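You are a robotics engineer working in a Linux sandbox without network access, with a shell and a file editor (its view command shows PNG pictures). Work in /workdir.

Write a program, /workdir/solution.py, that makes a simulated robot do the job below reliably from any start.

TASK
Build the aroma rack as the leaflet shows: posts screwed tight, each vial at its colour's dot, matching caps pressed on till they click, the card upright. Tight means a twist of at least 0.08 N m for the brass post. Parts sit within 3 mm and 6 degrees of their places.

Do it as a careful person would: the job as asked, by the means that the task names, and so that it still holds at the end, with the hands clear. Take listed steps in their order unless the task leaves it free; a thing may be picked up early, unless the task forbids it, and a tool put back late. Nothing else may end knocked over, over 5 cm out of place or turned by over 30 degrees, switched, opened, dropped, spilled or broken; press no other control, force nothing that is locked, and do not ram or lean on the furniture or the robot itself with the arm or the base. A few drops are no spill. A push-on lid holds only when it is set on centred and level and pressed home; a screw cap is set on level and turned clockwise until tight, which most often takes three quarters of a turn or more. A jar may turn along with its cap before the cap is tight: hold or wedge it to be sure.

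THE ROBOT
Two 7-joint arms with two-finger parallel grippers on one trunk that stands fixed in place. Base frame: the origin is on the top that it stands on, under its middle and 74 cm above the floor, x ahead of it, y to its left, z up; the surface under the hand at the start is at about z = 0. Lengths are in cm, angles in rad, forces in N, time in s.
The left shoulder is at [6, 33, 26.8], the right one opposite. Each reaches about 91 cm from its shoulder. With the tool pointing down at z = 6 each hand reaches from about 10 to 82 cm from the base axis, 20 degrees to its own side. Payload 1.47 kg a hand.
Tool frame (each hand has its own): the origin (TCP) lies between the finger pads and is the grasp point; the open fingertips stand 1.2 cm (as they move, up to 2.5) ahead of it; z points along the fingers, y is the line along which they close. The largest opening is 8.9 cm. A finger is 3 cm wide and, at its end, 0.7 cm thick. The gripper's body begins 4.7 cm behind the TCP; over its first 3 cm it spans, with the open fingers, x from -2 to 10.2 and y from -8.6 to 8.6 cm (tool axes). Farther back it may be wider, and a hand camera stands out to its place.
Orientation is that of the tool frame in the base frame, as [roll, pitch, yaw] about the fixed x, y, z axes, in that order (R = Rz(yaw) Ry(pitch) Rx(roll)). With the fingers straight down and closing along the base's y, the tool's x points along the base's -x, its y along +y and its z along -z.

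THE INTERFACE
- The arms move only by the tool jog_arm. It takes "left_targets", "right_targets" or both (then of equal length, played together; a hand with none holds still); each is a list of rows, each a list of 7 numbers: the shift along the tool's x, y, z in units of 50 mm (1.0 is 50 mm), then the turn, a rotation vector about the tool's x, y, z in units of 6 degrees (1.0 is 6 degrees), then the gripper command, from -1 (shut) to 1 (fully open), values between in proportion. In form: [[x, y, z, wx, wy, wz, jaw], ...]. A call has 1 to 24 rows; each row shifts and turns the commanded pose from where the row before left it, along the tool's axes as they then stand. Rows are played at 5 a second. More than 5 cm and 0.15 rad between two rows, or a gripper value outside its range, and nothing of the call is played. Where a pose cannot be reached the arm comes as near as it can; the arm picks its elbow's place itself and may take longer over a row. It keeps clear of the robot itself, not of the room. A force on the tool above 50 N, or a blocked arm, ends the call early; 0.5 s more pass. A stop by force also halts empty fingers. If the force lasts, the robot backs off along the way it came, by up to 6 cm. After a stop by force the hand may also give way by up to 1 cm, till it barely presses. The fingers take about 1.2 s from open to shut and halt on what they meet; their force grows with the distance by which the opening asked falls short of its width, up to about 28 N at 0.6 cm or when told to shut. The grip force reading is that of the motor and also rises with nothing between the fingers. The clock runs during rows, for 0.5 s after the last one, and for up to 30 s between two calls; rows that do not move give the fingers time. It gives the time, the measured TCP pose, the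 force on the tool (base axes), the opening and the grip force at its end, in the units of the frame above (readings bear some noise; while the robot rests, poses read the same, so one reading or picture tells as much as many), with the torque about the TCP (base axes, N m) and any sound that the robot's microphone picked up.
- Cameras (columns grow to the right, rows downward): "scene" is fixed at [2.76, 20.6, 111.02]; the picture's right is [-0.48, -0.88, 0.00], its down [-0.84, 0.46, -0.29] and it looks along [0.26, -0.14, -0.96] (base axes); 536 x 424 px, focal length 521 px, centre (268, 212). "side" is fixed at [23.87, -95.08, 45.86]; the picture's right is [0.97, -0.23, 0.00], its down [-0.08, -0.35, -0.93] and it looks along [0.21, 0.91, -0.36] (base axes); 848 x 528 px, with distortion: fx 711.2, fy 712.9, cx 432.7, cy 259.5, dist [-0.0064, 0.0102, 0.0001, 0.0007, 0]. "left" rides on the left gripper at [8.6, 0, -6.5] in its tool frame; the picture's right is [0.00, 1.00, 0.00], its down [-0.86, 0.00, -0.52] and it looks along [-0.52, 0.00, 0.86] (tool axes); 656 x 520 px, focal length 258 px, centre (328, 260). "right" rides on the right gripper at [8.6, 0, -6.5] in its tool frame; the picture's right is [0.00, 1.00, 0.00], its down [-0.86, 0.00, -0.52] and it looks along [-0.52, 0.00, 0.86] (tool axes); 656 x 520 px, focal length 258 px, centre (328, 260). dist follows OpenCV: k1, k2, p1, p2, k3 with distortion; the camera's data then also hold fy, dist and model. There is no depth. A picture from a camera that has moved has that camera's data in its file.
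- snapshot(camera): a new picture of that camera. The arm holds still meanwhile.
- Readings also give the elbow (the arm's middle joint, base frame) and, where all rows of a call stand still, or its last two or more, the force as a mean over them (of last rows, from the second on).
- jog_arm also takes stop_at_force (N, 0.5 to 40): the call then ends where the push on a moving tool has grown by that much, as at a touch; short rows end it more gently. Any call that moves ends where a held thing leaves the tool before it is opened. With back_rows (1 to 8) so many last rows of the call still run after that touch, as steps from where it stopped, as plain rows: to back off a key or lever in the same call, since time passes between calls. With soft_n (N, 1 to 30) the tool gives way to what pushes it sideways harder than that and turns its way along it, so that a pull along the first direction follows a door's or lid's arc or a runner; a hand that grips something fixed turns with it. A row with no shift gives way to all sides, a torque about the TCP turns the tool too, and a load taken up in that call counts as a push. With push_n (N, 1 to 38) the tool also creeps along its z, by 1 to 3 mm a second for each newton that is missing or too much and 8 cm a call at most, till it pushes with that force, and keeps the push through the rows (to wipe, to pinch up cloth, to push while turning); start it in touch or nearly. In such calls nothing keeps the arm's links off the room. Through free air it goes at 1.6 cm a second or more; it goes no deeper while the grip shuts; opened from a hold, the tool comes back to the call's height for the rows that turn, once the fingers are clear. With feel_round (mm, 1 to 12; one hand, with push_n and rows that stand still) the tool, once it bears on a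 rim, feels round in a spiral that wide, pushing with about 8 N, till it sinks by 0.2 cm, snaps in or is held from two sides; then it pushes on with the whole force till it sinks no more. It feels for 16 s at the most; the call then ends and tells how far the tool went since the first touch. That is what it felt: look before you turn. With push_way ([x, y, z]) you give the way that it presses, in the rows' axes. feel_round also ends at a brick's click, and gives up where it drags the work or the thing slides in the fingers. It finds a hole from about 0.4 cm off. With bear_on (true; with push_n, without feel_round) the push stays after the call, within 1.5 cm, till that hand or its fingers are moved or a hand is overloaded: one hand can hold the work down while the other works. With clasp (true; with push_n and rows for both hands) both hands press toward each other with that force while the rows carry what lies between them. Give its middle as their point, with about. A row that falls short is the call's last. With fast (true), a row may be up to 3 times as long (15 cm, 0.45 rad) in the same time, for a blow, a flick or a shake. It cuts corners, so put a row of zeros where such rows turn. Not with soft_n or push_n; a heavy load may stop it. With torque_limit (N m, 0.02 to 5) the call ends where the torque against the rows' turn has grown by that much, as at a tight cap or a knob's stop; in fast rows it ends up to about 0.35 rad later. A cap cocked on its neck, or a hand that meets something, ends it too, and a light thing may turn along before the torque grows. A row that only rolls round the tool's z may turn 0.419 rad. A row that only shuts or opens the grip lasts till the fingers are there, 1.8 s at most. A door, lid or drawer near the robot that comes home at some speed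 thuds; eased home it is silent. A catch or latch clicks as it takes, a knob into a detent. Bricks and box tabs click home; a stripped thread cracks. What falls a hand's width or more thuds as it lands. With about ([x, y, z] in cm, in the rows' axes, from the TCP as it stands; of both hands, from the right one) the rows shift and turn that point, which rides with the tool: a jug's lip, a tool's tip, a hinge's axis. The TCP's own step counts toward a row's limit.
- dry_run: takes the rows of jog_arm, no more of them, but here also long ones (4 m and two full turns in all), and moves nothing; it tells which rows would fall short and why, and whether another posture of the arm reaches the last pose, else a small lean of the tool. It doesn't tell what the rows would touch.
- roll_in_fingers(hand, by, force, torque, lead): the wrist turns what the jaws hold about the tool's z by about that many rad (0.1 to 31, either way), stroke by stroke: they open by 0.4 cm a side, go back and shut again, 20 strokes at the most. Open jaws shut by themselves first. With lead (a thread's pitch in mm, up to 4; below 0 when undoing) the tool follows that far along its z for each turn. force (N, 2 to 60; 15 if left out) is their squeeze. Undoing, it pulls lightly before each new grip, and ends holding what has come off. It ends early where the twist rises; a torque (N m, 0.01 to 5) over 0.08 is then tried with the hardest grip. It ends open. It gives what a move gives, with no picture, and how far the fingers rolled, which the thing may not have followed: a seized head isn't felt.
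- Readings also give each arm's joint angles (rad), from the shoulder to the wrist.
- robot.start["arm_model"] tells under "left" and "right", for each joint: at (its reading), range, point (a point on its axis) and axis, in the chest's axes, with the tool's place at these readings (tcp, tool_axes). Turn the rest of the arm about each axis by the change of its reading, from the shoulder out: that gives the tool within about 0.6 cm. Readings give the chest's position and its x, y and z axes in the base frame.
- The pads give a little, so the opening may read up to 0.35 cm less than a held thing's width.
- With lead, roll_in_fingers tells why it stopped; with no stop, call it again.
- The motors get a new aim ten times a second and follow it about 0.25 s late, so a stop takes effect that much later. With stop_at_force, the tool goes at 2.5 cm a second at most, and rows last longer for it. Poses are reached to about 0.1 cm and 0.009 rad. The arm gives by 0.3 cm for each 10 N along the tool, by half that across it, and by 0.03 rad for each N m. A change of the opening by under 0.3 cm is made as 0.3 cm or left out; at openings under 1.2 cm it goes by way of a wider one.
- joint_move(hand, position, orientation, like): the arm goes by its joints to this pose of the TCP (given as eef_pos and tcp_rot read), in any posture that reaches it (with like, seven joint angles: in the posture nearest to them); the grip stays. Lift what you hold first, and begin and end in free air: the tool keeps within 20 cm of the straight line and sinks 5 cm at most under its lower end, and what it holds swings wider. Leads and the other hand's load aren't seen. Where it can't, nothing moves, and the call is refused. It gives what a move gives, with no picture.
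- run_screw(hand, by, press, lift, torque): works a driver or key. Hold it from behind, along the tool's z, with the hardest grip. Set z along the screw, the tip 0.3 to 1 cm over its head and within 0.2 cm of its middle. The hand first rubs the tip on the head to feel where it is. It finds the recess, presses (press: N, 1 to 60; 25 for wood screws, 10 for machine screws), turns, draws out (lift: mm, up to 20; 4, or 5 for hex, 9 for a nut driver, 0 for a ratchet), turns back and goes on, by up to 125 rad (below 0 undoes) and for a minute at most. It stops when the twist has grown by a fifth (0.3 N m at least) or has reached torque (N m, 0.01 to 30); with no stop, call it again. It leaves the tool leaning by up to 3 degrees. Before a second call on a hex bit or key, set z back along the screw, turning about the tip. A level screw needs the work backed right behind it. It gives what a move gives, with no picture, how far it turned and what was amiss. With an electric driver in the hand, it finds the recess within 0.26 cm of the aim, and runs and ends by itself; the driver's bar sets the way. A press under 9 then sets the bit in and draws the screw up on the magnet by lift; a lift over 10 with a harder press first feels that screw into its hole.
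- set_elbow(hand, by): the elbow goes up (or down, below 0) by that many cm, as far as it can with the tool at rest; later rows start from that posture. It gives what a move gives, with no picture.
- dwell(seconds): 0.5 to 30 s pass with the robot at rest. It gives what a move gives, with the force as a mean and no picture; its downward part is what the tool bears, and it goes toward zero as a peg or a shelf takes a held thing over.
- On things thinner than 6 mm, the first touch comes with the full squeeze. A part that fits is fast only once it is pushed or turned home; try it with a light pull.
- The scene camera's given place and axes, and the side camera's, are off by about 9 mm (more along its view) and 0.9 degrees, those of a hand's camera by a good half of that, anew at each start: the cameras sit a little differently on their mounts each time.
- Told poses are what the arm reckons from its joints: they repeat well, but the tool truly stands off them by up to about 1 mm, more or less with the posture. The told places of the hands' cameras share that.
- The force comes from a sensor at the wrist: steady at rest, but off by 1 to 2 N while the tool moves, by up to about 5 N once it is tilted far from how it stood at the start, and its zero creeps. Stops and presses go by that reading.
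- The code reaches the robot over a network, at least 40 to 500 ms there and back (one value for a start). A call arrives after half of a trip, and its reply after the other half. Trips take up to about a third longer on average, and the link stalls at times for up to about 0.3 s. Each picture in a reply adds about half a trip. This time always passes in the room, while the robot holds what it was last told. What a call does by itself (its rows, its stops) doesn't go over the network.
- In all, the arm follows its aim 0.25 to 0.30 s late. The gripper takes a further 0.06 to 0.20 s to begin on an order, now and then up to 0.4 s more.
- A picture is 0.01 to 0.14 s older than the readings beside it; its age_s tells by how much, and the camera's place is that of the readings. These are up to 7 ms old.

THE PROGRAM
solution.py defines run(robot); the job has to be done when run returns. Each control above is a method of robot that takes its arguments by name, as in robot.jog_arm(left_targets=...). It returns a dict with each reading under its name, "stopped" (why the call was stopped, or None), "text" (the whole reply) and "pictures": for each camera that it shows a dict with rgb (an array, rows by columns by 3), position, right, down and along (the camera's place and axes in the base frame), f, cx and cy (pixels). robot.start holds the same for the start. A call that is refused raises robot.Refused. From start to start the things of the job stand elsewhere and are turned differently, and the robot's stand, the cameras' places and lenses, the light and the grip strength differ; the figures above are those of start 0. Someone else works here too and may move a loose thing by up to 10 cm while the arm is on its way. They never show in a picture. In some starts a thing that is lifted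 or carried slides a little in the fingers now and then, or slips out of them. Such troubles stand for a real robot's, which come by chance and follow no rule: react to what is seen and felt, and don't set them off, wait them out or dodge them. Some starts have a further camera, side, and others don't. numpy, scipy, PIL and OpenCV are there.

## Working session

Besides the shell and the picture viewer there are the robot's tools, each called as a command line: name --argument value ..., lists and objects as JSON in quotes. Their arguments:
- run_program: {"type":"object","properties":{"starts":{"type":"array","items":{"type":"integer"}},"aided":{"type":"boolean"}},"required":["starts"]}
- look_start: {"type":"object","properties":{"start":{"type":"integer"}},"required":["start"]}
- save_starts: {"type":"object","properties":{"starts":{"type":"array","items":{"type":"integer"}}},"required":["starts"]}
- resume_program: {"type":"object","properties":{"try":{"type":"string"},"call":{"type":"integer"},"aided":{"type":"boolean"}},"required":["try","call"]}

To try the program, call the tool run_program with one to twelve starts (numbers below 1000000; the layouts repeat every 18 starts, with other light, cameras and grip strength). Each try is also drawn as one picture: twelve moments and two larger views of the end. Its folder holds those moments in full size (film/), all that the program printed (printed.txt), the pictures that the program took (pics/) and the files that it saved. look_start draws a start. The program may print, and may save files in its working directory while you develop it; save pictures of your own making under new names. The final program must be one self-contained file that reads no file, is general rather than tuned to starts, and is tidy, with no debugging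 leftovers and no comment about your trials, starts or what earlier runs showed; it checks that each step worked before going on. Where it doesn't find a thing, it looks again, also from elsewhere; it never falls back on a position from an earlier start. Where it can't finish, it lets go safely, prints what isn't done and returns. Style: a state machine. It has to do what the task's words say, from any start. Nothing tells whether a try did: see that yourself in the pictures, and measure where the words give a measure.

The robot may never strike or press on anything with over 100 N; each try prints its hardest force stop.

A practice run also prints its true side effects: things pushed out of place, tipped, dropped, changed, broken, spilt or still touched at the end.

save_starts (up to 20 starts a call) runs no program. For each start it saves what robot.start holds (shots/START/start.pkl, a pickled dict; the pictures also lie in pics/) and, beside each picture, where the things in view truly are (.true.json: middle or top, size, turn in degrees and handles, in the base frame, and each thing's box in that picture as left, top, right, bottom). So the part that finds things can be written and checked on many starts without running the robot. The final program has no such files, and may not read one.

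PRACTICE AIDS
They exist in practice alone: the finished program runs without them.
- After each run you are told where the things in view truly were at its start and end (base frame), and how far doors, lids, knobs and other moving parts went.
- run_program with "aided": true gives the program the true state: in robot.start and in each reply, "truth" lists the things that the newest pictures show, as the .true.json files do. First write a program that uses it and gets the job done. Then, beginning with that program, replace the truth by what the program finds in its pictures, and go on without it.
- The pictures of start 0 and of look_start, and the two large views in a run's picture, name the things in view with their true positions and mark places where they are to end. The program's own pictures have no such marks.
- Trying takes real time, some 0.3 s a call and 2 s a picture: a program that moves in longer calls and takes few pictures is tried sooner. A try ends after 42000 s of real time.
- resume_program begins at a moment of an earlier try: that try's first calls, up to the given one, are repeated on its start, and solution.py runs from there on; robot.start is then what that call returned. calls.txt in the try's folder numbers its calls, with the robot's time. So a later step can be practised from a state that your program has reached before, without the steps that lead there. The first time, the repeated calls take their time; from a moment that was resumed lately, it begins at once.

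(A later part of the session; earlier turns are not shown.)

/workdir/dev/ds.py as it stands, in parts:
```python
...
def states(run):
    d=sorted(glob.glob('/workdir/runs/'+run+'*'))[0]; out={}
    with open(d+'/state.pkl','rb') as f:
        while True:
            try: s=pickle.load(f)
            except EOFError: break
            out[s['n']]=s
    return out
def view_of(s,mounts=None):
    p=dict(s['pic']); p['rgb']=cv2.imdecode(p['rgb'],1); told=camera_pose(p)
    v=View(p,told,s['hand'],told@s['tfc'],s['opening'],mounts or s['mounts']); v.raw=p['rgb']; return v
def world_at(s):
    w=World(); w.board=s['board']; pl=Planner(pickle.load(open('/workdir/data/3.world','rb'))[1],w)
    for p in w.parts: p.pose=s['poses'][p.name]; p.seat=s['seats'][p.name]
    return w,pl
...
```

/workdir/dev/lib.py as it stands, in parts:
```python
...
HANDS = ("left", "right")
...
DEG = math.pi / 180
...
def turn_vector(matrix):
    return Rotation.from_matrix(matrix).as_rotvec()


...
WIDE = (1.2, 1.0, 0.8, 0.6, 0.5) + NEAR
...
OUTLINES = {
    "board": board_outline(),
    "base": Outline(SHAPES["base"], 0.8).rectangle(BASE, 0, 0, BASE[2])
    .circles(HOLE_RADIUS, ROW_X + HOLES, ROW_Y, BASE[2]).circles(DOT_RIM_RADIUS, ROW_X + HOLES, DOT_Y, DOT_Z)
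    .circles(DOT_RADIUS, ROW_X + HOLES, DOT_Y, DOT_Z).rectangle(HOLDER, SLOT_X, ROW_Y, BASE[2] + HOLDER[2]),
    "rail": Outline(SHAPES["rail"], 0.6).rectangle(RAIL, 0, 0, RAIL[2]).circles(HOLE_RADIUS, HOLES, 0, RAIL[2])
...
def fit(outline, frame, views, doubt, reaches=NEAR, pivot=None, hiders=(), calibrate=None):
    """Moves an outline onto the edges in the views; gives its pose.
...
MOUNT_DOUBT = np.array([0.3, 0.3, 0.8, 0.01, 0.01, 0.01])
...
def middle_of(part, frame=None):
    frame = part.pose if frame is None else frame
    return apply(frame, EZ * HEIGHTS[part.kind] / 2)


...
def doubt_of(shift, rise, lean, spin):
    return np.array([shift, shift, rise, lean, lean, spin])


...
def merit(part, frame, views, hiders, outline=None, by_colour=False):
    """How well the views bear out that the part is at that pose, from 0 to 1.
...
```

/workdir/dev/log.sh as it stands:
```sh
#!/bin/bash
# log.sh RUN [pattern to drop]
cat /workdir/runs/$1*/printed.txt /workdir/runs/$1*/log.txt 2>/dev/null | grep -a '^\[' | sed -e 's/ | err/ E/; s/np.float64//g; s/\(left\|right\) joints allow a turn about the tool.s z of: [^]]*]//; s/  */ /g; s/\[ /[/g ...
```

run_program --starts '[396,397,399,400,403,405,407,409,411,413]' --aided true

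```text
start 396: the program ran to its end; ended at 1123 s after 574 calls; force stops 0; side effects: none; picture: runs/030_start396/film.png
truly, at the start (base frame, cm): aroma rack base middle [22.7, 6.3, 2.6], turned 86.0 degrees; holed rail middle [43.6, 14.7, 1.4], turned 56.0 degrees; cherry vial middle [32.0, 32.9, 5.8], turned -91.0 degrees; lemon vial middle [29.1, 39.9, 5.8], turned -91.0 degrees; mint vial middle [39.0, 32.8, 5.8], turned -91.0 degrees; violet vial middle [22.1, 40.1, 5.8], turned -91.0 degrees; pepper vial middle [36.1, 39.8, 5.8], turned -91.0 degrees; key card middle [43.0, -20.3, 5.4], turned -91.0 degrees; brass post middle [19.1, 32.6, 1.7], turned 119.0 degrees; brass post middle [23.6, -17.0, 3.7], turned -91.0 degrees; red vial cap middle [26.2, -29.2, 1.8], turned 84.0 degrees; yellow vial cap middle [31.1, -19.2, 1.8], turned 133.0 degrees; green vial cap middle [35.4, -26.7, 1.8], turned -6.0 degrees; purple vial cap middle [40.0, -14.9, 1.8], turned 88.0 degrees; black vial cap middle [23.0, -22.3, 1.8], turned 154.0 degrees; beige work board middle [34.0, 7.9, 1.6], turned -91.0 degrees
truly, at the end (base frame, cm): aroma rack base middle [23.1, 8.2, 2.6], turned 88.0 degrees; holed rail middle [22.7, 4.2, 7.8], turned -92.0 degrees; cherry vial middle [22.5, -4.5, 7.0], turned 86.0 degrees; lemon vial middle [22.6, -0.1, 7.0], turned 90.0 degrees; mint vial middle [22.7, 4.2, 7.0], turned -122.0 degrees; violet vial middle [22.8, 8.6, 7.0], turned 161.0 degrees; pepper vial middle [23.0, 13.0, 7.0], turned 56.0 degrees; key card middle [23.3, 22.6, 7.6], turned 88.0 degrees; brass post middle [22.3, -8.3, 5.9], turned 42.0 degrees; brass post middle [23.0, 16.9, 5.9], turned -146.0 degrees; red vial cap middle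 [22.5, -4.5, 11.6], turned 127.0 degrees; yellow vial cap middle [22.6, -0.1, 11.6], turned -93.0 degrees; green vial cap middle [22.7, 4.2, 11.6], turned -157.0 degrees; purple vial cap middle [22.8, 8.6, 11.6], turned 12.0 degrees; black vial cap middle [23.0, 13.0, 11.6], turned 33.0 degrees
The aroma rack is built.

start 397: the program ran to its end; ended at 1333 s after 695 calls; force stops 0; side effects: none; picture: runs/030_start397/film.png
truly, at the start (base frame, cm): aroma rack base middle [15.1, 0.4, 2.6], turned 98.0 degrees; holed rail middle [44.7, 11.6, 1.4], turned -44.0 degrees; cherry vial middle [27.1, 26.3, 5.8], turned -91.0 degrees; lemon vial middle [24.2, 33.4, 5.8], turned -91.0 degrees; mint vial middle [34.1, 26.3, 5.8], turned -91.0 degrees; violet vial middle [17.2, 33.4, 5.8], turned -91.0 degrees; pepper vial middle [31.2, 33.3, 5.8], turned -91.0 degrees; key card middle [38.5, -26.8, 5.4], turned -91.0 degrees; brass post middle [9.7, 24.0, 0.8], turned 116.0 degrees; brass post middle [9.0, -21.3, 0.8], turned -86.0 degrees; red vial cap middle [22.9, -32.0, 1.8], turned 49.0 degrees; yellow vial cap middle [26.6, -23.7, 1.8], turned -91.0 degrees; green vial cap middle [30.5, -30.7, 1.8], turned -91.0 degrees; purple vial cap middle [33.1, -23.7, 1.8], turned -91.0 degrees; black vial cap middle [17.5, -35.0, 1.8], turned 111.0 degrees; beige work board middle [29.3, 1.3, 1.6], turned -91.0 degrees
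truly, at the end (base frame, cm): aroma rack base middle [28.1, 1.5, 2.6], turned 99.0 degrees; holed rail middle [28.5, -2.6, 7.8], turned 99.0 degrees; cherry vial middle [29.7, -11.2, 7.0], turned 23.0 degrees; lemon vial middle [29.1, -6.9, 7.0], turned 53.0 degrees; mint vial middle [28.4, -2.5, 7.0], turned 143.0 degrees; violet vial middle [27.8, 1.7, 7.0], turned 175.0 degrees; pepper vial middle [27.1, 6.1, 7.0], turned -172.0 degrees; key card middle [25.6, 15.5, 7.6], turned 99.0 degrees; brass post middle [30.3, -15.0, 5.9], turned -103.0 degrees; brass post middle [26.5, 9.9, 5.9], turned -28.0 degrees; red vial cap middle [29.7, -11.2, 11.6], turned 75.0 degrees; yellow vial cap middle [29.1, -6.9, 11.6], turned 8.0 degrees; green vial cap middle [28.4, -2.5, 11.6], turned 8.0 degrees; purple vial cap middle [27.8, 1.7, 11.6], turned 8.0 degrees; black vial cap middle [27.1, 6.1, 11.6], turned 59.0 degrees
The aroma rack is built.

start 399: the program ran to its end; ended at 1121 s after 539 calls; force stops 0; side effects: none; picture: runs/030_start399/film.png
truly, at the start (base frame, cm): aroma rack base middle [20.4, 2.2, 2.6], turned -90.0 degrees; holed rail middle [33.0, -1.2, 1.4], turned 85.0 degrees; cherry vial middle [28.2, 27.2, 5.8], turned -90.0 degrees; lemon vial middle [25.2, 34.2, 5.8], turned -90.0 degrees; mint vial middle [35.2, 27.2, 5.8], turned -90.0 degrees; violet vial middle [18.2, 34.2, 5.8], turned -90.0 degrees; pepper vial middle [32.2, 34.2, 5.8], turned -90.0 degrees; key card middle [40.2, -25.8, 5.4], turned -90.0 degrees; brass post middle [12.8, 24.7, 1.1], turned -145.0 degrees; brass post middle [21.3, -19.5, 1.7], turned 150.0 degrees; red vial cap middle [25.2, -29.8, 1.8], turned -90.0 degrees;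 yellow vial cap middle [26.1, -21.6, 1.8], turned -93.0 degrees; green vial cap middle [30.4, -33.8, 1.8], turned 11.0 degrees; purple vial cap middle [32.6, -26.1, 1.8], turned -67.0 degrees; black vial cap middle [18.2, -29.8, 1.8], turned -90.0 degrees; beige work board middle [30.7, 2.2, 1.6], turned -90.0 degrees
truly, at the end (base frame, cm): aroma rack base middle [22.9, 4.1, 2.6], turned -90.0 degrees; holed rail middle [23.2, 8.0, 7.8], turned -90.0 degrees; cherry vial middle [23.2, 16.8, 7.0], turned 14.0 degrees; lemon vial middle [23.2, 12.5, 7.0], turned 76.0 degrees; mint vial middle [23.1, 8.0, 7.0], turned 107.0 degrees; violet vial middle [23.2, 3.7, 7.0], turned 1.0 degrees; pepper vial middle [23.1, -0.7, 7.0], turned 91.0 degrees; key card middle [23.2, -10.3, 7.6], turned -90.0 degrees; brass post middle [23.2, 20.7, 5.9], turned 86.0 degrees; brass post middle [23.2, -4.5, 5.9], turned 70.0 degrees; red vial cap middle [23.2, 16.8, 11.6], turned -150.0 degrees; yellow vial cap middle [23.2, 12.5, 11.6], turned 42.0 degrees; green vial cap middle [23.1, 8.0, 11.6], turned 41.0 degrees; purple vial cap middle [23.2, 3.7, 11.6], turned 161.0 degrees; black vial cap middle [23.1, -0.7, 11.6], turned 79.0 degrees
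The aroma rack is built.

start 400: the program ran to its end; ended at 1138 s after 561 calls; force stops 0; side effects: none; picture: runs/030_start400/film.png
truly, at the start (base frame, cm): aroma rack base middle [18.9, -3.2, 2.6], turned -89.0 degrees; holed rail middle [35.4, 5.8, 1.4], turned -107.0 degrees; cherry vial middle [31.8, 22.6, 5.8], turned -89.0 degrees; lemon vial middle [28.7, 29.6, 5.8], turned -89.0 degrees; mint vial middle [38.8, 22.8, 5.8], turned -89.0 degrees; violet vial middle [21.7, 29.4, 5.8], turned -89.0 degrees; pepper vial middle [35.7, 29.7, 5.8], turned -89.0 degrees; key card middle [44.8, -30.1, 5.4], turned -89.0 degrees; brass post middle [19.8, 19.3, 1.7], turned -130.0 degrees; brass post middle [23.2, -29.2, 1.7], turned -53.0 degrees; red vial cap middle [28.9, -37.9, 1.8], turned 83.0 degrees; yellow vial cap middle [31.9, -20.6, 1.8], turned -105.0 degrees; green vial cap middle [41.4, -33.5, 1.8], turned -13.0 degrees; purple vial cap middle [39.3, -27.2, 1.8], turned -89.0 degrees; black vial cap middle [22.9, -34.5, 1.8], turned -89.0 degrees; beige work board middle [34.8, -2.3, 1.6], turned -89.0 degrees
truly, at the end (base frame, cm): aroma rack base middle [24.0, -4.6, 2.6], turned -89.0 degrees; holed rail middle [24.3, -0.6, 7.8], turned -89.0 degrees; cherry vial middle [24.1, 8.2, 7.0], turned -177.0 degrees; lemon vial middle [24.2, 3.8, 7.0], turned -164.0 degrees; mint vial middle [24.2, -0.5, 7.0], turned 78.0 degrees; violet vial middle [24.3, -4.9, 7.0], turned 79.0 degrees; pepper vial middle [24.4, -9.3, 7.0], turned 87.0 degrees; key card middle [24.4, -18.8, 7.6], turned -89.0 degrees; brass post middle [24.4, -13.2, 5.9], turned -96.0 degrees; brass post middle [24.0, 12.0, 5.9], turned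 -15.0 degrees; red vial cap middle [24.1, 8.2, 11.6], turned 24.0 degrees; yellow vial cap middle [24.2, 3.8, 11.6], turned -177.0 degrees; green vial cap middle [24.2, -0.5, 11.6], turned 93.0 degrees; purple vial cap middle [24.3, -4.9, 11.6], turned -94.0 degrees; black vial cap middle [24.4, -9.3, 11.6], turned -58.0 degrees
The aroma rack is built.

start 403: the program ran to its end; ended at 1368 s after 622 calls; force stops 0; side effects: none; picture: runs/030_start403/film.png
truly, at the start (base frame, cm): aroma rack base middle [15.6, -6.8, 2.3], turned -102.0 degrees; holed rail middle [49.8, -5.2, 1.4], turned -121.0 degrees; cherry vial middle [33.2, 12.2, 5.8], turned -90.0 degrees; lemon vial middle [30.2, 19.2, 5.8], turned -90.0 degrees; mint vial middle [40.2, 12.2, 5.8], turned -90.0 degrees; violet vial middle [23.2, 19.2, 5.8], turned -90.0 degrees; pepper vial middle [37.2, 19.2, 5.8], turned -90.0 degrees; key card middle [45.2, -40.8, 5.4], turned -90.0 degrees; brass post middle [26.4, 9.0, 1.7], turned -71.0 degrees; brass post middle [17.5, -31.1, 0.8], turned -81.0 degrees; red vial cap middle [30.2, -44.8, 1.8], turned -90.0 degrees; yellow vial cap middle [34.8, -35.0, 1.8], turned 51.0 degrees; green vial cap middle [37.1, -43.0, 1.8], turned 73.0 degrees; purple vial cap middle [39.7, -37.8, 1.8], turned -90.0 degrees; black vial cap middle [9.0, -43.2, 0.9], turned 92.0 degrees; aroma rack leaflet middle [62.6, -51.8, 13.3], turned -90.0 degrees
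truly, at the end (base frame, cm): aroma rack base middle [30.5, -12.5, 2.6], turned -100.0 degrees; holed rail middle [31.6, -8.5, 7.8], turned -100.0 degrees; cherry vial middle [33.1, 0.1, 7.0], turned -100.0 degrees; lemon vial middle [32.3, -4.2, 7.0], turned 4.0 degrees; mint vial middle [31.5, -8.6, 7.0], turned 6.0 degrees; violet vial middle [30.8, -12.9, 7.0], turned -100.0 degrees; pepper vial middle [30.0, -17.2, 7.0], turned -113.0 degrees; key card middle [28.3, -26.5, 7.6], turned -100.0 degrees; brass post middle [33.7, 3.8, 5.9], turned -164.0 degrees; brass post middle [29.3, -21.0, 5.9], turned -46.0 degrees; red vial cap middle [33.1, 0.1, 11.6], turned 95.0 degrees; yellow vial cap middle [32.3, -4.2, 11.6], turned -107.0 degrees; green vial cap middle [31.5, -8.6, 11.6], turned 93.0 degrees; purple vial cap middle [30.8, -12.9, 11.6], turned 35.0 degrees; black vial cap middle [30.0, -17.2, 11.6], turned -54.0 degrees
The aroma rack is built.

start 405: the program ran to its end; ended at 1199 s after 612 calls; force stops 0; side effects: none; picture: runs/030_start405/film.png
truly, at the start (base frame, cm): aroma rack base middle [20.4, 2.2, 2.6], turned -90.0 degrees; holed rail middle [46.7, 12.6, 1.4], turned 40.0 degrees; cherry vial middle [28.2, 27.2, 5.8], turned -90.0 degrees; lemon vial middle [25.2, 34.2, 5.8], turned -90.0 degrees; mint vial middle [35.2, 27.2, 5.8], turned -90.0 degrees; violet vial middle [18.2, 34.2, 5.8], turned -90.0 degrees; pepper vial middle [32.2, 34.2, 5.8], turned -90.0 degrees; key card middle [40.2, -25.8, 5.4], turned -90.0 degrees; brass post middle [12.2, 22.8, 0.8], turned 115.0 degrees; brass post middle [12.0, -19.6, 1.0], turned 138.0 degrees; red vial cap middle [25.2, -29.8, 1.8], turned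 -90.0 degrees; yellow vial cap middle [28.0, -25.4, 1.8], turned 24.0 degrees; green vial cap middle [32.3, -32.4, 1.8], turned -148.0 degrees; purple vial cap middle [34.7, -22.8, 1.8], turned -90.0 degrees; black vial cap middle [18.2, -29.8, 1.8], turned -90.0 degrees; beige work board middle [30.7, 2.2, 1.6], turned -90.0 degrees
truly, at the end (base frame, cm): aroma rack base middle [25.9, 2.2, 2.6], turned -90.0 degrees; holed rail middle [26.3, 6.2, 7.8], turned 90.0 degrees; cherry vial middle [26.3, 15.0, 7.0], turned 134.0 degrees; lemon vial middle [26.3, 10.5, 7.0], turned -45.0 degrees; mint vial middle [26.3, 6.1, 7.0], turned 30.0 degrees; violet vial middle [26.3, 1.7, 7.0], turned -17.0 degrees; pepper vial middle [26.3, -2.6, 7.0], turned 106.0 degrees; key card middle [26.2, -12.1, 7.6], turned -90.0 degrees; brass post middle [26.3, 18.7, 5.9], turned 98.0 degrees; brass post middle [26.2, -6.5, 5.9], turned 80.0 degrees; red vial cap middle [26.3, 15.0, 11.6], turned 59.0 degrees; yellow vial cap middle [26.3, 10.5, 11.6], turned -22.0 degrees; green vial cap middle [26.3, 6.1, 11.6], turned 91.0 degrees; purple vial cap middle [26.3, 1.7, 11.6], turned 117.0 degrees; black vial cap middle [26.3, -2.6, 11.6], turned -105.0 degrees
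The aroma rack is built.

start 407: the program ran to its end; ended at 1172 s after 629 calls; force stops 0; side effects: none; picture: runs/030_start407/film.png
truly, at the start (base frame, cm): aroma rack base middle [18.9, -2.1, 2.6], turned -118.0 degrees; holed rail middle [52.7, -13.8, 1.3], turned 176.0 degrees; cherry vial middle [33.2, 22.2, 5.8], turned -90.0 degrees; lemon vial middle [30.2, 29.2, 5.8], turned -90.0 degrees; mint vial middle [40.2, 22.2, 5.8], turned -90.0 degrees; violet vial middle [23.2, 29.2, 5.8], turned -90.0 degrees; pepper vial middle [37.2, 29.2, 5.8], turned -90.0 degrees; key card middle [45.2, -30.8, 5.4], turned -90.0 degrees; brass post middle [21.2, 21.8, 1.7], turned 180.0 degrees; brass post middle [27.6, -24.7, 1.7], turned -123.0 degrees; red vial cap middle [30.2, -34.8, 1.8], turned -90.0 degrees; yellow vial cap middle [34.5, -29.9, 1.8], turned -72.0 degrees; green vial cap middle [41.8, -35.1, 1.8], turned 153.0 degrees; purple vial cap middle [40.0, -26.7, 1.8], turned 163.0 degrees; black vial cap middle [25.6, -36.0, 1.8], turned -130.0 degrees; beige work board middle [35.7, -2.8, 1.6], turned -90.0 degrees
truly, at the end (base frame, cm): aroma rack base middle [28.6, -0.8, 2.6], turned -90.0 degrees; holed rail middle [29.0, 3.1, 7.8], turned -90.0 degrees; cherry vial middle [29.0, 12.0, 7.0], turned -126.0 degrees; lemon vial middle [29.0, 7.6, 7.0], turned 76.0 degrees; mint vial middle [28.9, 3.2, 7.0], turned -135.0 degrees; violet vial middle [29.0, -1.1, 7.0], turned -31.0 degrees; pepper vial middle [29.0, -5.5, 7.0], turned 105.0 degrees; key card middle [29.0, -15.1, 7.6], turned -90.0 degrees; brass post middle [28.9, 15.8, 5.9], turned 43.0 degrees; brass post middle [28.9, -9.4, 5.9], turned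 -63.0 degrees; red vial cap middle [29.0, 12.0, 11.6], turned 45.0 degrees; yellow vial cap middle [29.0, 7.6, 11.6], turned -101.0 degrees; green vial cap middle [28.9, 3.2, 11.6], turned 140.0 degrees; purple vial cap middle [29.0, -1.1, 11.6], turned -107.0 degrees; black vial cap middle [29.0, -5.5, 11.6], turned -76.0 degrees
The aroma rack is built.

start 409: the program ran to its end; ended at 1209 s after 585 calls; force stops 0; side effects: none; picture: runs/030_start409/film.png
truly, at the start (base frame, cm): aroma rack base middle [14.0, 0.3, 1.7], turned 91.0 degrees; holed rail middle [39.0, -8.5, 1.4], turned -69.0 degrees; cherry vial middle [33.2, 22.2, 5.8], turned -90.0 degrees; lemon vial middle [30.2, 29.2, 5.8], turned -90.0 degrees; mint vial middle [40.2, 22.2, 5.8], turned -90.0 degrees; violet vial middle [23.2, 29.2, 5.8], turned -90.0 degrees; pepper vial middle [37.2, 29.2, 5.8], turned -90.0 degrees; key card middle [45.2, -30.8, 5.4], turned -90.0 degrees; brass post middle [28.6, 24.2, 1.7], turned 166.0 degrees; brass post middle [23.6, -24.7, 1.7], turned -113.0 degrees; red vial cap middle [30.2, -34.8, 1.8], turned -90.0 degrees; yellow vial cap middle [34.9, -31.6, 1.8], turned 142.0 degrees; green vial cap middle [37.4, -40.3, 1.8], turned -45.0 degrees; purple vial cap middle [39.7, -27.8, 1.8], turned -90.0 degrees; black vial cap middle [25.0, -38.3, 1.8], turned -156.0 degrees; beige work board middle [35.7, -2.8, 1.6], turned -90.0 degrees
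truly, at the end (base frame, cm): aroma rack base middle [25.8, -0.7, 2.6], turned 90.0 degrees; holed rail middle [25.6, -4.6, 7.8], turned -90.0 degrees; cherry vial middle [25.5, -13.5, 7.0], turned -2.0 degrees; lemon vial middle [25.6, -9.2, 7.0], turned 75.0 degrees; mint vial middle [25.6, -4.7, 7.0], turned -122.0 degrees; violet vial middle [25.5, -0.3, 7.0], turned -136.0 degrees; pepper vial middle [25.5, 4.1, 7.0], turned -165.0 degrees; key card middle [25.5, 13.6, 7.6], turned 90.0 degrees; brass post middle [25.6, 7.9, 5.9], turned -134.0 degrees; brass post middle [25.5, -17.3, 5.9], turned 105.0 degrees; red vial cap middle [25.5, -13.5, 11.6], turned -150.0 degrees; yellow vial cap middle [25.6, -9.2, 11.6], turned -8.0 degrees; green vial cap middle [25.6, -4.7, 11.6], turned -59.0 degrees; purple vial cap middle [25.5, -0.3, 11.6], turned 120.0 degrees; black vial cap middle [25.5, 4.1, 11.6], turned 114.0 degrees
The aroma rack is built.

start 411: the program ran to its end; ended at 1041 s after 506 calls; force stops 0; side effects: none; picture: runs/030_start411/film.png
truly, at the start (base frame, cm): aroma rack base middle [21.1, 7.5, 2.6], turned 82.0 degrees; holed rail middle [47.9, 18.7, 1.4], turned -157.0 degrees; cherry vial middle [33.2, 32.2, 5.8], turned -90.0 degrees; lemon vial middle [30.2, 39.2, 5.8], turned -90.0 degrees; mint vial middle [40.2, 32.2, 5.8], turned -90.0 degrees; violet vial middle [23.2, 39.2, 5.8], turned -90.0 degrees; pepper vial middle [37.2, 39.2, 5.8], turned -90.0 degrees; key card middle [45.2, -20.8, 5.4], turned -90.0 degrees; brass post middle [18.2, 30.7, 1.4], turned -180.0 degrees; brass post middle [15.7, -13.5, 0.8], turned -34.0 degrees; red vial cap middle [30.2, -24.8, 1.8], turned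 -90.0 degrees; yellow vial cap middle [34.9, -19.6, 1.8], turned 56.0 degrees; green vial cap middle [39.6, -25.2, 1.8], turned 82.0 degrees; purple vial cap middle [41.5, -16.9, 1.8], turned 104.0 degrees; black vial cap middle [24.5, -30.0, 1.8], turned -152.0 degrees; beige work board middle [35.7, 7.2, 1.6], turned -90.0 degrees
truly, at the end (base frame, cm): aroma rack base middle [27.6, 7.2, 2.6], turned 99.0 degrees; holed rail middle [28.1, 3.2, 7.8], turned -81.0 degrees; cherry vial middle [29.5, -5.4, 7.0], turned -110.0 degrees; lemon vial middle [28.8, -1.1, 7.0], turned 24.0 degrees; mint vial middle [28.0, 3.2, 7.0], turned -78.0 degrees; violet vial middle [27.3, 7.6, 7.0], turned -111.0 degrees; pepper vial middle [26.6, 11.8, 7.0], turned 85.0 degrees; key card middle [25.0, 21.3, 7.6], turned 100.0 degrees; brass post middle [30.1, -9.2, 5.9], turned 42.0 degrees; brass post middle [25.9, 15.7, 5.9], turned 171.0 degrees; red vial cap middle [29.5, -5.4, 11.6], turned -66.0 degrees; yellow vial cap middle [28.8, -1.1, 11.6], turned -144.0 degrees; green vial cap middle [28.0, 3.2, 11.6], turned -87.0 degrees; purple vial cap middle [27.3, 7.6, 11.6], turned 174.0 degrees; black vial cap middle [26.6, 11.8, 11.6], turned 67.0 degrees
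The aroma rack is built.

start 413: the program ran to its end; ended at 1150 s after 613 calls; force stops 0; side effects: none; picture: runs/030_start413/film.png
truly, at the start (base frame, cm): aroma rack base middle [20.4, 2.2, 2.6], turned -90.0 degrees; holed rail middle [44.2, 1.6, 1.4], turned -39.0 degrees; cherry vial middle [28.2, 27.2, 5.8], turned -90.0 degrees; lemon vial middle [25.2, 34.2, 5.8], turned -90.0 degrees; mint vial middle [35.2, 27.2, 5.8], turned -90.0 degrees; violet vial middle [18.2, 34.2, 5.8], turned -90.0 degrees; pepper vial middle [32.2, 34.2, 5.8], turned -90.0 degrees; key card middle [40.2, -25.8, 5.4], turned -90.0 degrees; brass post middle [12.5, 24.3, 1.1], turned -81.0 degrees; brass post middle [16.6, -22.5, 1.7], turned 164.0 degrees; red vial cap middle [24.0, -34.4, 1.8], turned -35.0 degrees; yellow vial cap middle [28.6, -26.0, 1.8], turned -164.0 degrees; green vial cap middle [30.4, -31.5, 1.8], turned 13.0 degrees; purple vial cap middle [34.2, -27.1, 1.8], turned 90.0 degrees; black vial cap middle [17.7, -31.1, 1.8], turned 38.0 degrees; beige work board middle [30.7, 2.2, 1.6], turned -90.0 degrees
truly, at the end (base frame, cm): aroma rack base middle [20.5, 2.1, 2.6], turned -90.0 degrees; holed rail middle [20.9, 6.2, 7.8], turned -90.0 degrees; cherry vial middle [21.0, 14.8, 7.0], turned 148.0 degrees; lemon vial middle [20.8, 10.5, 7.0], turned -75.0 degrees; mint vial middle [20.9, 6.1, 7.0], turned -60.0 degrees; pepper vial middle [20.8, -2.7, 7.0], turned 103.0 degrees; key card middle [20.7, -12.1, 7.6], turned -90.0 degrees; brass post middle [20.9, 18.7, 5.9], turned -106.0 degrees; brass post middle [20.7, -6.5, 5.9], turned -55.0 degrees; red vial cap middle [21.0, 14.9, 11.6], turned -124.0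 degrees; yellow vial cap middle [20.8, 10.5, 11.6], turned 135.0 degrees; green vial cap middle [20.9, 6.1, 11.6], turned -62.0 degrees; purple vial cap middle [20.9, 1.7, 11.6], turned -88.0 degrees; black vial cap middle [20.8, -2.7, 11.6], turned -7.0 degrees
The aroma rack is built.
```

```bash
cd /workdir; cat > dev/tro.sh <<'EOF'
#!/bin/bash
for d in /workdir/runs/$1*; do echo "== $(basename $d)"; grep -aE "TROUBLE|doubt|visit|touched|REVISIT|PUSH|detect|guided|lowered \(\([^0]|lowered.*0\.[12]\)" $d/log.txt | grep -v "has slipped" | sed -e 's/np.float64//g; s/; the commanded.*//; s/was stopped: stopped[^:]*:/:/; s/  */ /g' | cut -c1-130 | head -${2:-14}; done
EOF
chmod +x dev/tro.sh; dev/tro.sh 030; grep -ah "lean\|inspect" runs/030_start39[67]/log.txt | cut -c1-140
```

```text
== 030_start396
[81 123s p24] TROUBLE survey the cameras could not be calibrated 
== 030_start397
[66 106s p20] detect post 2 0.45 [12.13 19.78 3.14] | err [ 1.19 -2.31 0.7 ] tilt 90 est 125.8
[94 173s p28] doubt post 2 0.08 | err [ 1.19 -2.31 0.7 ] tilt 90 est 125.8
[132 235s p38] detect post 2 0.10 [24.85 17.18 3.1 ] | err [-14.86 13.68 4.2 ] tilt 90 est 0.3
[154 270s p45] detect post 2 0.19 [39.61 14.25 0.9 ] | err [-0.09 10.74 2. ] tilt 90 est 0.2
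[174 307s p51] detect post 2 0.79 [ 8.64 -18.71 0.54] | err [-0.11 -0.19 -0.11] tilt 90 est 87.0
[625 1245s p180] lowered ((0.1), (0.0)) [0.01 0.01 0.99] [0.4 0.7 0.2] right joints allow a turn about the tool's z of: [0.524, -6
[629 1249s p181] lowered ((-0.1), (0.0)) [0.03 0.03 1.11] [0.3 0.7 1. ] right joints allow a turn about the tool's z of: [0.524, -
[633 1254s p182] lowered ((0.0), (0.1)) [-0. -0.02 1.09] [0.6 0.5 0.7] right joints allow a turn about the tool's z of: [0.524, -6
[637 1258s p183] lowered ((0.0), (-0.1)) [-0.06 0.01 1.11] [0.4 0.1 1.3] right joints allow a turn about the tool's z of: [0.524, 
[641 1263s p184] lowered ((0.2), (0.0)) [ 0.06 0.05 -0.06] [0.4 0.5 1.1] right joints allow a turn about the tool's z of: [0.524, 
[645 1268s p185] guided 0.40 
[651 1275s p186] guided 0.40 
[657 1282s p187] guided 0.40 
[663 1290s p188] guided 0.40 
== 030_start399
[468 1010s p133] TROUBLE take the black cap has left its place 
[478 1025s p135] detect black cap 0.82 [ 20.88 -35.48 0.9 ] | err [0.09 0.03 0.02] tilt 0 est 0.5
== 030_start400
[401 892s p120] TROUBLE take the yellow cap has left its place 
[409 903s p122] detect yellow cap 0.79 [ 32.1 -27.39 0.94] | err [0.1 0.02 0.07] tilt 0 est 0.3
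[549 1121s p157] lowered ((0.1), (0.0)) [-0.01 -0.01 -0.02] [ 0. -1.1 0.8] right joints allow a turn about the tool's z of: [4.712
== 030_start403
[144 292s p42] TROUBLE set_down the right arm : the held thing left the tool
[150 302s p44] detect post 1 0.79 [42.44 12.13 1.7 ] | err [-0.18 0.02 -0.01] tilt 90 est 90.2
[296 765s p85] TROUBLE take the left hand : the held thing left the tool
[609 1347s p178] guided 0.41 
== 030_start405
[253 613s p71] TROUBLE take the left hand : the held thing left the tool
[380 827s p109] lowered ((0.1), (0.0)) [-0.06 0.1 5.71] [-0.7 -0.9 0.4] right joints allow a turn about the tool's z of: [2.967, -
[384 835s p110] lowered ((-0.1), (0.0)) [ 0.02 0.04 -0.04] [-0.5 -0.5 0.8] right joints allow a turn about the tool's z of: [2.967
[499 1020s p142] TROUBLE take the right hand : the held thing left the tool
[505 1028s p144] detect purple cap 0.90 [ 34.77 -22.74 0.91] | err [-0.03 -0.04 0.03] tilt 0 est 0.2
== 030_start407
[78 114s p24] detect post 2 0.51 [ 27.75 -27.18 2.05] | err [-0.06 0.31 0.13] tilt 90 est 94.5
[410 860s p121] TROUBLE insert the right arm : the held thing left the tool
[422 877s p125] detect green cap 0.76 [34.49 0.43 2.79] | err [-0.01 0.03 0.06] tilt 180 est 179.8
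[604 1142s p175] lowered ((0.1), (0.0)) [-0.01 -0.06 1.22] [-0.5 0.4 0.9] right joints allow a turn about the tool's z of: [4.887,
[608 1145s p176] lowered ((-0.1), (0.0)) [-0. 0.06 1.2 ] [-0.3 0.8 0.3] right joints allow a turn about the tool's z of: [4.887, -
[612 1150s p177] lowered ((0.0), (0.1)) [-0.01 0. -0.01] [0.6 0.6 0.6] right joints allow a turn about the tool's z of: [4.712, -2
[616 1154s p178] guided 0.40 
== 030_start409
[398 912s p117] lowered ((0.1), (0.0)) [-0.01 0.02 0.59] [0.8 0.2 0.2] left joints allow a turn about the tool's z of: [2.094, -4.
[402 922s p118] lowered ((-0.1), (0.0)) [-0.09 -0.03 -0.04] [-0.1 0.2 0.6] left joints allow a turn about the tool's z of: [2.094,
[571 1189s p161] guided 0.40 
== 030_start411
[493 1024s p145] lowered ((0.1), (0.0)) [ 0.02 -0. 0.04] [-0.2 0.8 1.5] right joints allow a turn about the tool's z of: [0.524, -
== 030_start413
[128 204s p38] TROUBLE set_down the left arm : the held thing left the tool
[134 212s p40] detect post 1 0.76 [34.21 -3.13 1.74] | err [0.02 0.01 0.13] tilt 90 est 88.2
[213 438s p61] TROUBLE set_down the left arm : the held thing left the tool
[219 447s p63] detect post 2 0.66 [ 34.25 -11.7 1.86] | err [0.03 0.02 0.23] tilt 90 est 88.5
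[303 668s p86] lowered ((0.1), (0.0)) [-0.01 0.06 1.25] [ 0. 0.9 -0.1] left joints allow a turn about the tool's z of: [3.316, -4.
[307 672s p87] lowered ((-0.1), (0.0)) [-0.02 -0.06 0.03] [-0.6 0.2 1.4] left joints allow a turn about the tool's z of: [3.316, -
[358 762s p102] lowered ((0.1), (0.0)) [-0.02 0.03 0.6 ] [0.2 0.1 0.2] left joints allow a turn about the tool's z of: [3.84, -4.0
[362 771s p103] lowered ((-0.1), (0.0)) [ 0. -0.04 -0.01] [-0.2 0. 1.6] left joints allow a turn about the tool's z of: [3.84, -4.
[564 1107s p169] lean -0.37 0.50 | err [-0.08 -0.05 -0.  ] tilt 1 est 0.1
[566 1110s p170] lean 1.28 0.69 | err [ 0.04 -0.1  -0.01] tilt 1 est 1.7
[572 1118s p172] inspect rail 0.61 0.70 [ 0.12 -0.04  0.04] | err [ 0.1  -0.01 -0.01] tilt 0 est 0.7
[572 1118s p172] inspect red cap 0.98 0.86 [0.05 0.02 0.02] | err [-0.   -0.03  0.04] tilt 0 est 0.5
[572 1118s p172] inspect yellow cap 0.99 0.73 [0.04 0.02 0.04] | err [ 0.03 -0.04  0.05] tilt 0 est 0.5
[572 1118s p172] inspect green cap 0.99 0.78 [ 0.05 -0.03 -0.01] | err [0.06 0.   0.  ] tilt 0 est 0.4
[572 1118s p172] inspect purple cap 0.99 0.76 [ 0.03 -0.04  0.02] | err [ 0.07 -0.    0.02] tilt 0 est 0.4
[572 1118s p172] inspect black cap 0.99 0.75 [-0.   -0.01 -0.03] | err [-0.03  0.02 -0.02] tilt 0 est 0.4
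[572 1118s p172] inspect card 0.59 0.49 [0.04 0.01 0.6 ] | err [-0.01  0.03  0.59] tilt 1 est 0.8
[644 1266s p185] lean -5.29 0.67 | err [0.01 0.11 0.04] tilt 5 est 5.2
[649 1272s p186] lean 5.02 0.70 | err [0.1  0.13 0.04] tilt 5 est 5.1
[655 1280s p187] lean 4.98 0.69 | err [0.1  0.07 0.04] tilt 5 est 5.1
[661 1287s p188] lean 4.98 0.69 | err [0.1  0.05 0.04] tilt 5 est 5.1
[667 1294s p189] lean -5.29 0.71 | err [0.   0.1  0.04] tilt 5 est 5.2
[673 1302s p190] lean -5.23 0.68 | err [0.01 0.11 0.04] tilt 5 est 5.1
[679 1309s p191] lean 5.05 0.70 | err [0.11 0.1  0.04] tilt 5 est 5.2
[685 1316s p192] lean -0.12 0.77 | err [0.08 0.01 0.06] tilt 0 est 0.1
[687 1319s p193] lean -0.37 0.95 | err [0.11 0.04 0.06] tilt 0 est 0.3
[693 1328s p195] inspect rail 0.65 0.74 [ 0.03 -0.05  0.2 ] | err [0.02 0.04 0.18] tilt 0 est 0.2
[693 1328s p195] inspect red cap 0.92 0.81 [-0.06  0.    0.1 ] | err [ 0.08 -0.02  0.13] tilt 0 est 0.2
[693 1328s p195] inspect yellow cap 0.98 0.68 [-0.04  0.    0.02] | err [0.04 0.04 0.05] tilt 0 est 0.2
[693 1328s p195] inspect green cap 0.99 0.75 [-0.03  0.    0.03] | err [ 0.07 -0.01  0.07] tilt 0 est 0.1
[693 1328s p195] inspect purple cap 0.99 0.75 [ 0.01 -0.04  0.05] | err [0.04 0.09 0.1 ] tilt 0 est 0.2
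[693 1328s p195] inspect black cap 0.99 0.80 [-0.04 -0.01 -0.  ] | err [0.02 0.07 0.05] tilt 0 est 0.2
[693 1328s p195] inspect card 0.60 0.72 [-0.03 -0.01 -0.11] | err [ 0.04  0.14 -0.05] tilt 0 est 0.1
```

View /workdir/runs/030_start413/film.png

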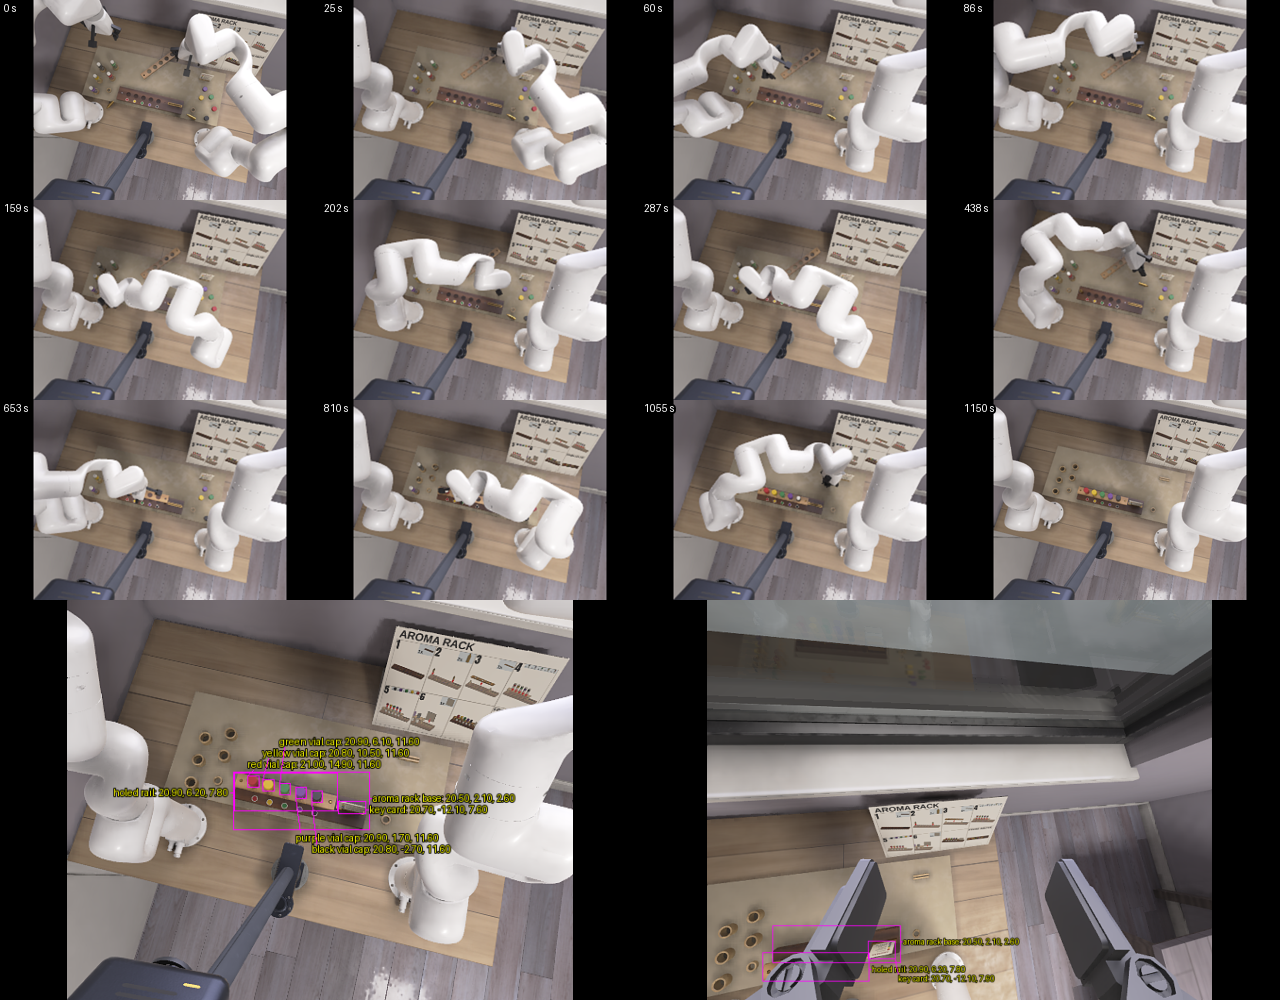

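```bash
cd /workdir; dev/log.sh 030_start396 | head -8; for d in runs/029_* runs/030_*; do grep -a calibrated $d/log.txt | grep -av TROUBLE | cut -d' ' -f5,6 | tr '\n' ' '; done; echo; dev/log.sh 030_start397 | head -24 | grep -v "in hand"
```

```text
[20 32s p6] board 0.46 0.40 
[40 64s p12] board 0.57 0.41 
[81 123s p24] calibrated 0.38 12 [0.6 0.17 -0.8 0.92 -0.11 -0.29] [0.33 -0.03 0.44 -0.39 0.19 -0.16] E [0.17 0.03 -0.96] tilt 0 est 0.5
[81 123s p24] TROUBLE survey the cameras could not be calibrated 
[99 150s p30] board 0.47 0.41 
[119 182s p36] board 0.57 0.41 
[159 240s p48] calibrated 0.71 12 [0.74 -0.2 -1.18 0.21 -0.36 -0.05] [0.36 0.2 0.12 -0.27 0.14 -0.29] E [0.02 0.06 -0.62] tilt 0 est 0.2
[166 272s p50] confirm post 1 0.80 [-0. -0. 0.] E [-0.06 0.06 -0.07] tilt 90 est 90.3
0.81 12 0.82 8 0.72 12 0.81 12 0.82 10 0.85 10 0.85 12 0.85 12 0.81 9 0.80 12 0.38 12 0.71 12 0.80 8 0.81 12 0.81 12 0.82 10 0.70 12 0.79 12 0.81 10 0.78 12 0.81 12 
[19 32s p6] board 0.60 0.40 
[39 65s p12] board 0.68 0.42 
[45 76s p14] no view ['left'] [9.96 -0.35 11.89] 
[51 84s p16] no view ['left'] [8.49 -5.93 10.72] 
[57 94s p17] no view ['right'] [8.64 0.62 10.72] 
[60 99s p18] no view ['right'] [9.85 -5.02 11.89] 
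[66 106s p20] calibrated 0.80 8 [-0.69 -0.16 -1.02 0.15 0.64 -0.26] [-0.15 0.24 -0.78 0.47 0.09 -0.09] E [-0. 0.05 -0.56] tilt 0 est 0.2
[66 106s p20] detect post 2 0.45 [12.13 19.78 3.14] E [1.19 -2.31 0.7 ] tilt 90 est 125.8
[66 106s p20] PLAN base [[0. -0. 1. ] [28.3 1.41 0.9 ]] right 3.42 2.25 0.51 6.00 
[70 137s p21] confirm base 0.76 [0.02 0.08 -0. ] E [0.02 0.13 -0.56] tilt 0 est 0.2
[73 142s p22] confirm base 0.77 [0.01 -0.03 -0.01] E [0.03 0.1 -0.57] tilt 0 est 0.2
[74 145s p22] grip 7.81 27.50 [0.55 0.01 0.45] 
[83 157s p25] lowered ((0.0), (0.0)) [0.02 -0.03 0.01] [-0.6 0.6 -1.9] 
[86 160s p26] confirm base 0.75 [-0.03 -0.02 -0. ] E [0.07 -0.01 -0.6 ] tilt 0 est 0.0
[94 173s p28] doubt post 2 0.08 E [1.19 -2.31 0.7 ] tilt 90 est 125.8
[94 173s p28] confirm post 1 0.71 [0. -0. 0.] E [-0.02 0.07 -0.03] tilt 90 est 90.5
[94 173s p28] PLAN post 1 [[-0.71 -0.71 -0. ] [41.39 5.29 1.69]] right 4.04 2.30 1.47 6.08 
[99 185s p29] confirm post 1 0.58 [-0.08 0.3 -0.01] E [-0.1 0.37 -0.04] tilt 90 est 90.5
[102 191s p30] confirm post 1 0.63 [0.02 -0.06 -0.02] E [-0.07 0.31 -0.04] tilt 90 est 90.1
[104 194s p30] grip 1.61 27.90 [0.16 0.11 -0.18] 
```

```bash
cd /workdir/dev; cat > t50.py <<'EOF'
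from ds import *
for run in sys.argv[1:]:
    S=states(run); mounts={h:np.eye(4) for h in HANDS}
    ns=[n for n in sorted(S) if all(np.allclose(m,np.eye(4)) for m in S[n]['mounts'].values())][:24]
    V=[view_of(S[n],mounts) for n in ns]; st=S[ns[-1]]; w,pl=world_at(st); f0=w.base.pose; close=V[12:]
    tr=[t for s in S.values() for t in (s['truth'] or []) if 'base' in t['name']][0]
    def show(tag,f): print(run,tag,round(merit(w.base,f,close,[]),2),middle_of(w.base,f)-tr['centre'],*[np.r_[m[:3,3],turn_vector(m[:3,:3])/DEG] for m in mounts.values()])
    show('start',f0); f=f0
    for k in range(3):
        t0=time.time(); f=fit(OUTLINES['base'],f,V,doubt_of(1,.6,.06,.05),WIDE,calibrate=MOUNT_DOUBT); show(f'{k} {time.time()-t0:.1f}s',f)
EOF
python t50.py 030_start396 029_start380 030_start405
```

```text
030_start396 start 0.17 [ 0.76  0.56 -1.69] [0. 0. 0. 0. 0. 0.] [0. 0. 0. 0. 0. 0.]
030_start396 0 0.6s 0.38 [ 0.17  0.03 -0.96] [ 0.6   0.17 -0.8   0.92 -0.11 -0.29] [ 0.33 -0.03  0.44 -0.39  0.19 -0.16]
030_start396 1 0.6s 0.82 [ 0.03  0.04 -0.53] [ 0.82 -0.25 -1.29  0.11 -0.44 -0.04] [ 0.36  0.28  0.03 -0.19  0.15 -0.29]
030_start396 2 0.5s 0.82 [ 0.03  0.04 -0.53] [ 0.82 -0.25 -1.29  0.11 -0.44 -0.04] [ 0.36  0.28  0.03 -0.19  0.15 -0.29]
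029_start380 start 0.15 [ 0.52 -0.4  -1.26] [0. 0. 0. 0. 0. 0.] [0. 0. 0. 0. 0. 0.]
029_start380 0 0.6s 0.72 [-0.    0.03 -0.57] [-0.14 -0.27 -0.7  -0.05 -0.46  0.36] [ 0.29  0.29 -0.56 -0.29 -0.02  0.67]
029_start380 1 0.5s 0.72 [-0.01  0.03 -0.57] [-0.14 -0.27 -0.7  -0.04 -0.46  0.36] [ 0.29  0.29 -0.56 -0.29 -0.02  0.67]
029_start380 2 0.5s 0.72 [-0.    0.03 -0.57] [-0.14 -0.27 -0.7  -0.04 -0.46  0.36] [ 0.29  0.29 -0.56 -0.29 -0.02  0.67]
030_start405 start 0.16 [ 0.39 -0.41  0.95] [0. 0. 0. 0. 0. 0.] [0. 0. 0. 0. 0. 0.]
030_start405 0 0.5s 0.7 [ 0.04 -0.17 -0.53] [ 0.52 -0.39  1.6  -0.19 -0.03 -0.34] [-0.13  0.16 -0.73 -0.43  0.69  0.13]
030_start405 1 0.5s 0.7 [ 0.04 -0.14 -0.54] [ 0.54 -0.39  1.6  -0.19 -0.09 -0.34] [ 0.09  0.01 -0.77 -0.81  0.22 -0.02]
030_start405 2 0.5s 0.7 [ 0.04 -0.14 -0.54] [ 0.54 -0.39  1.6  -0.19 -0.09 -0.34] [ 0.09  0.01 -0.77 -0.81  0.22 -0.02]
```

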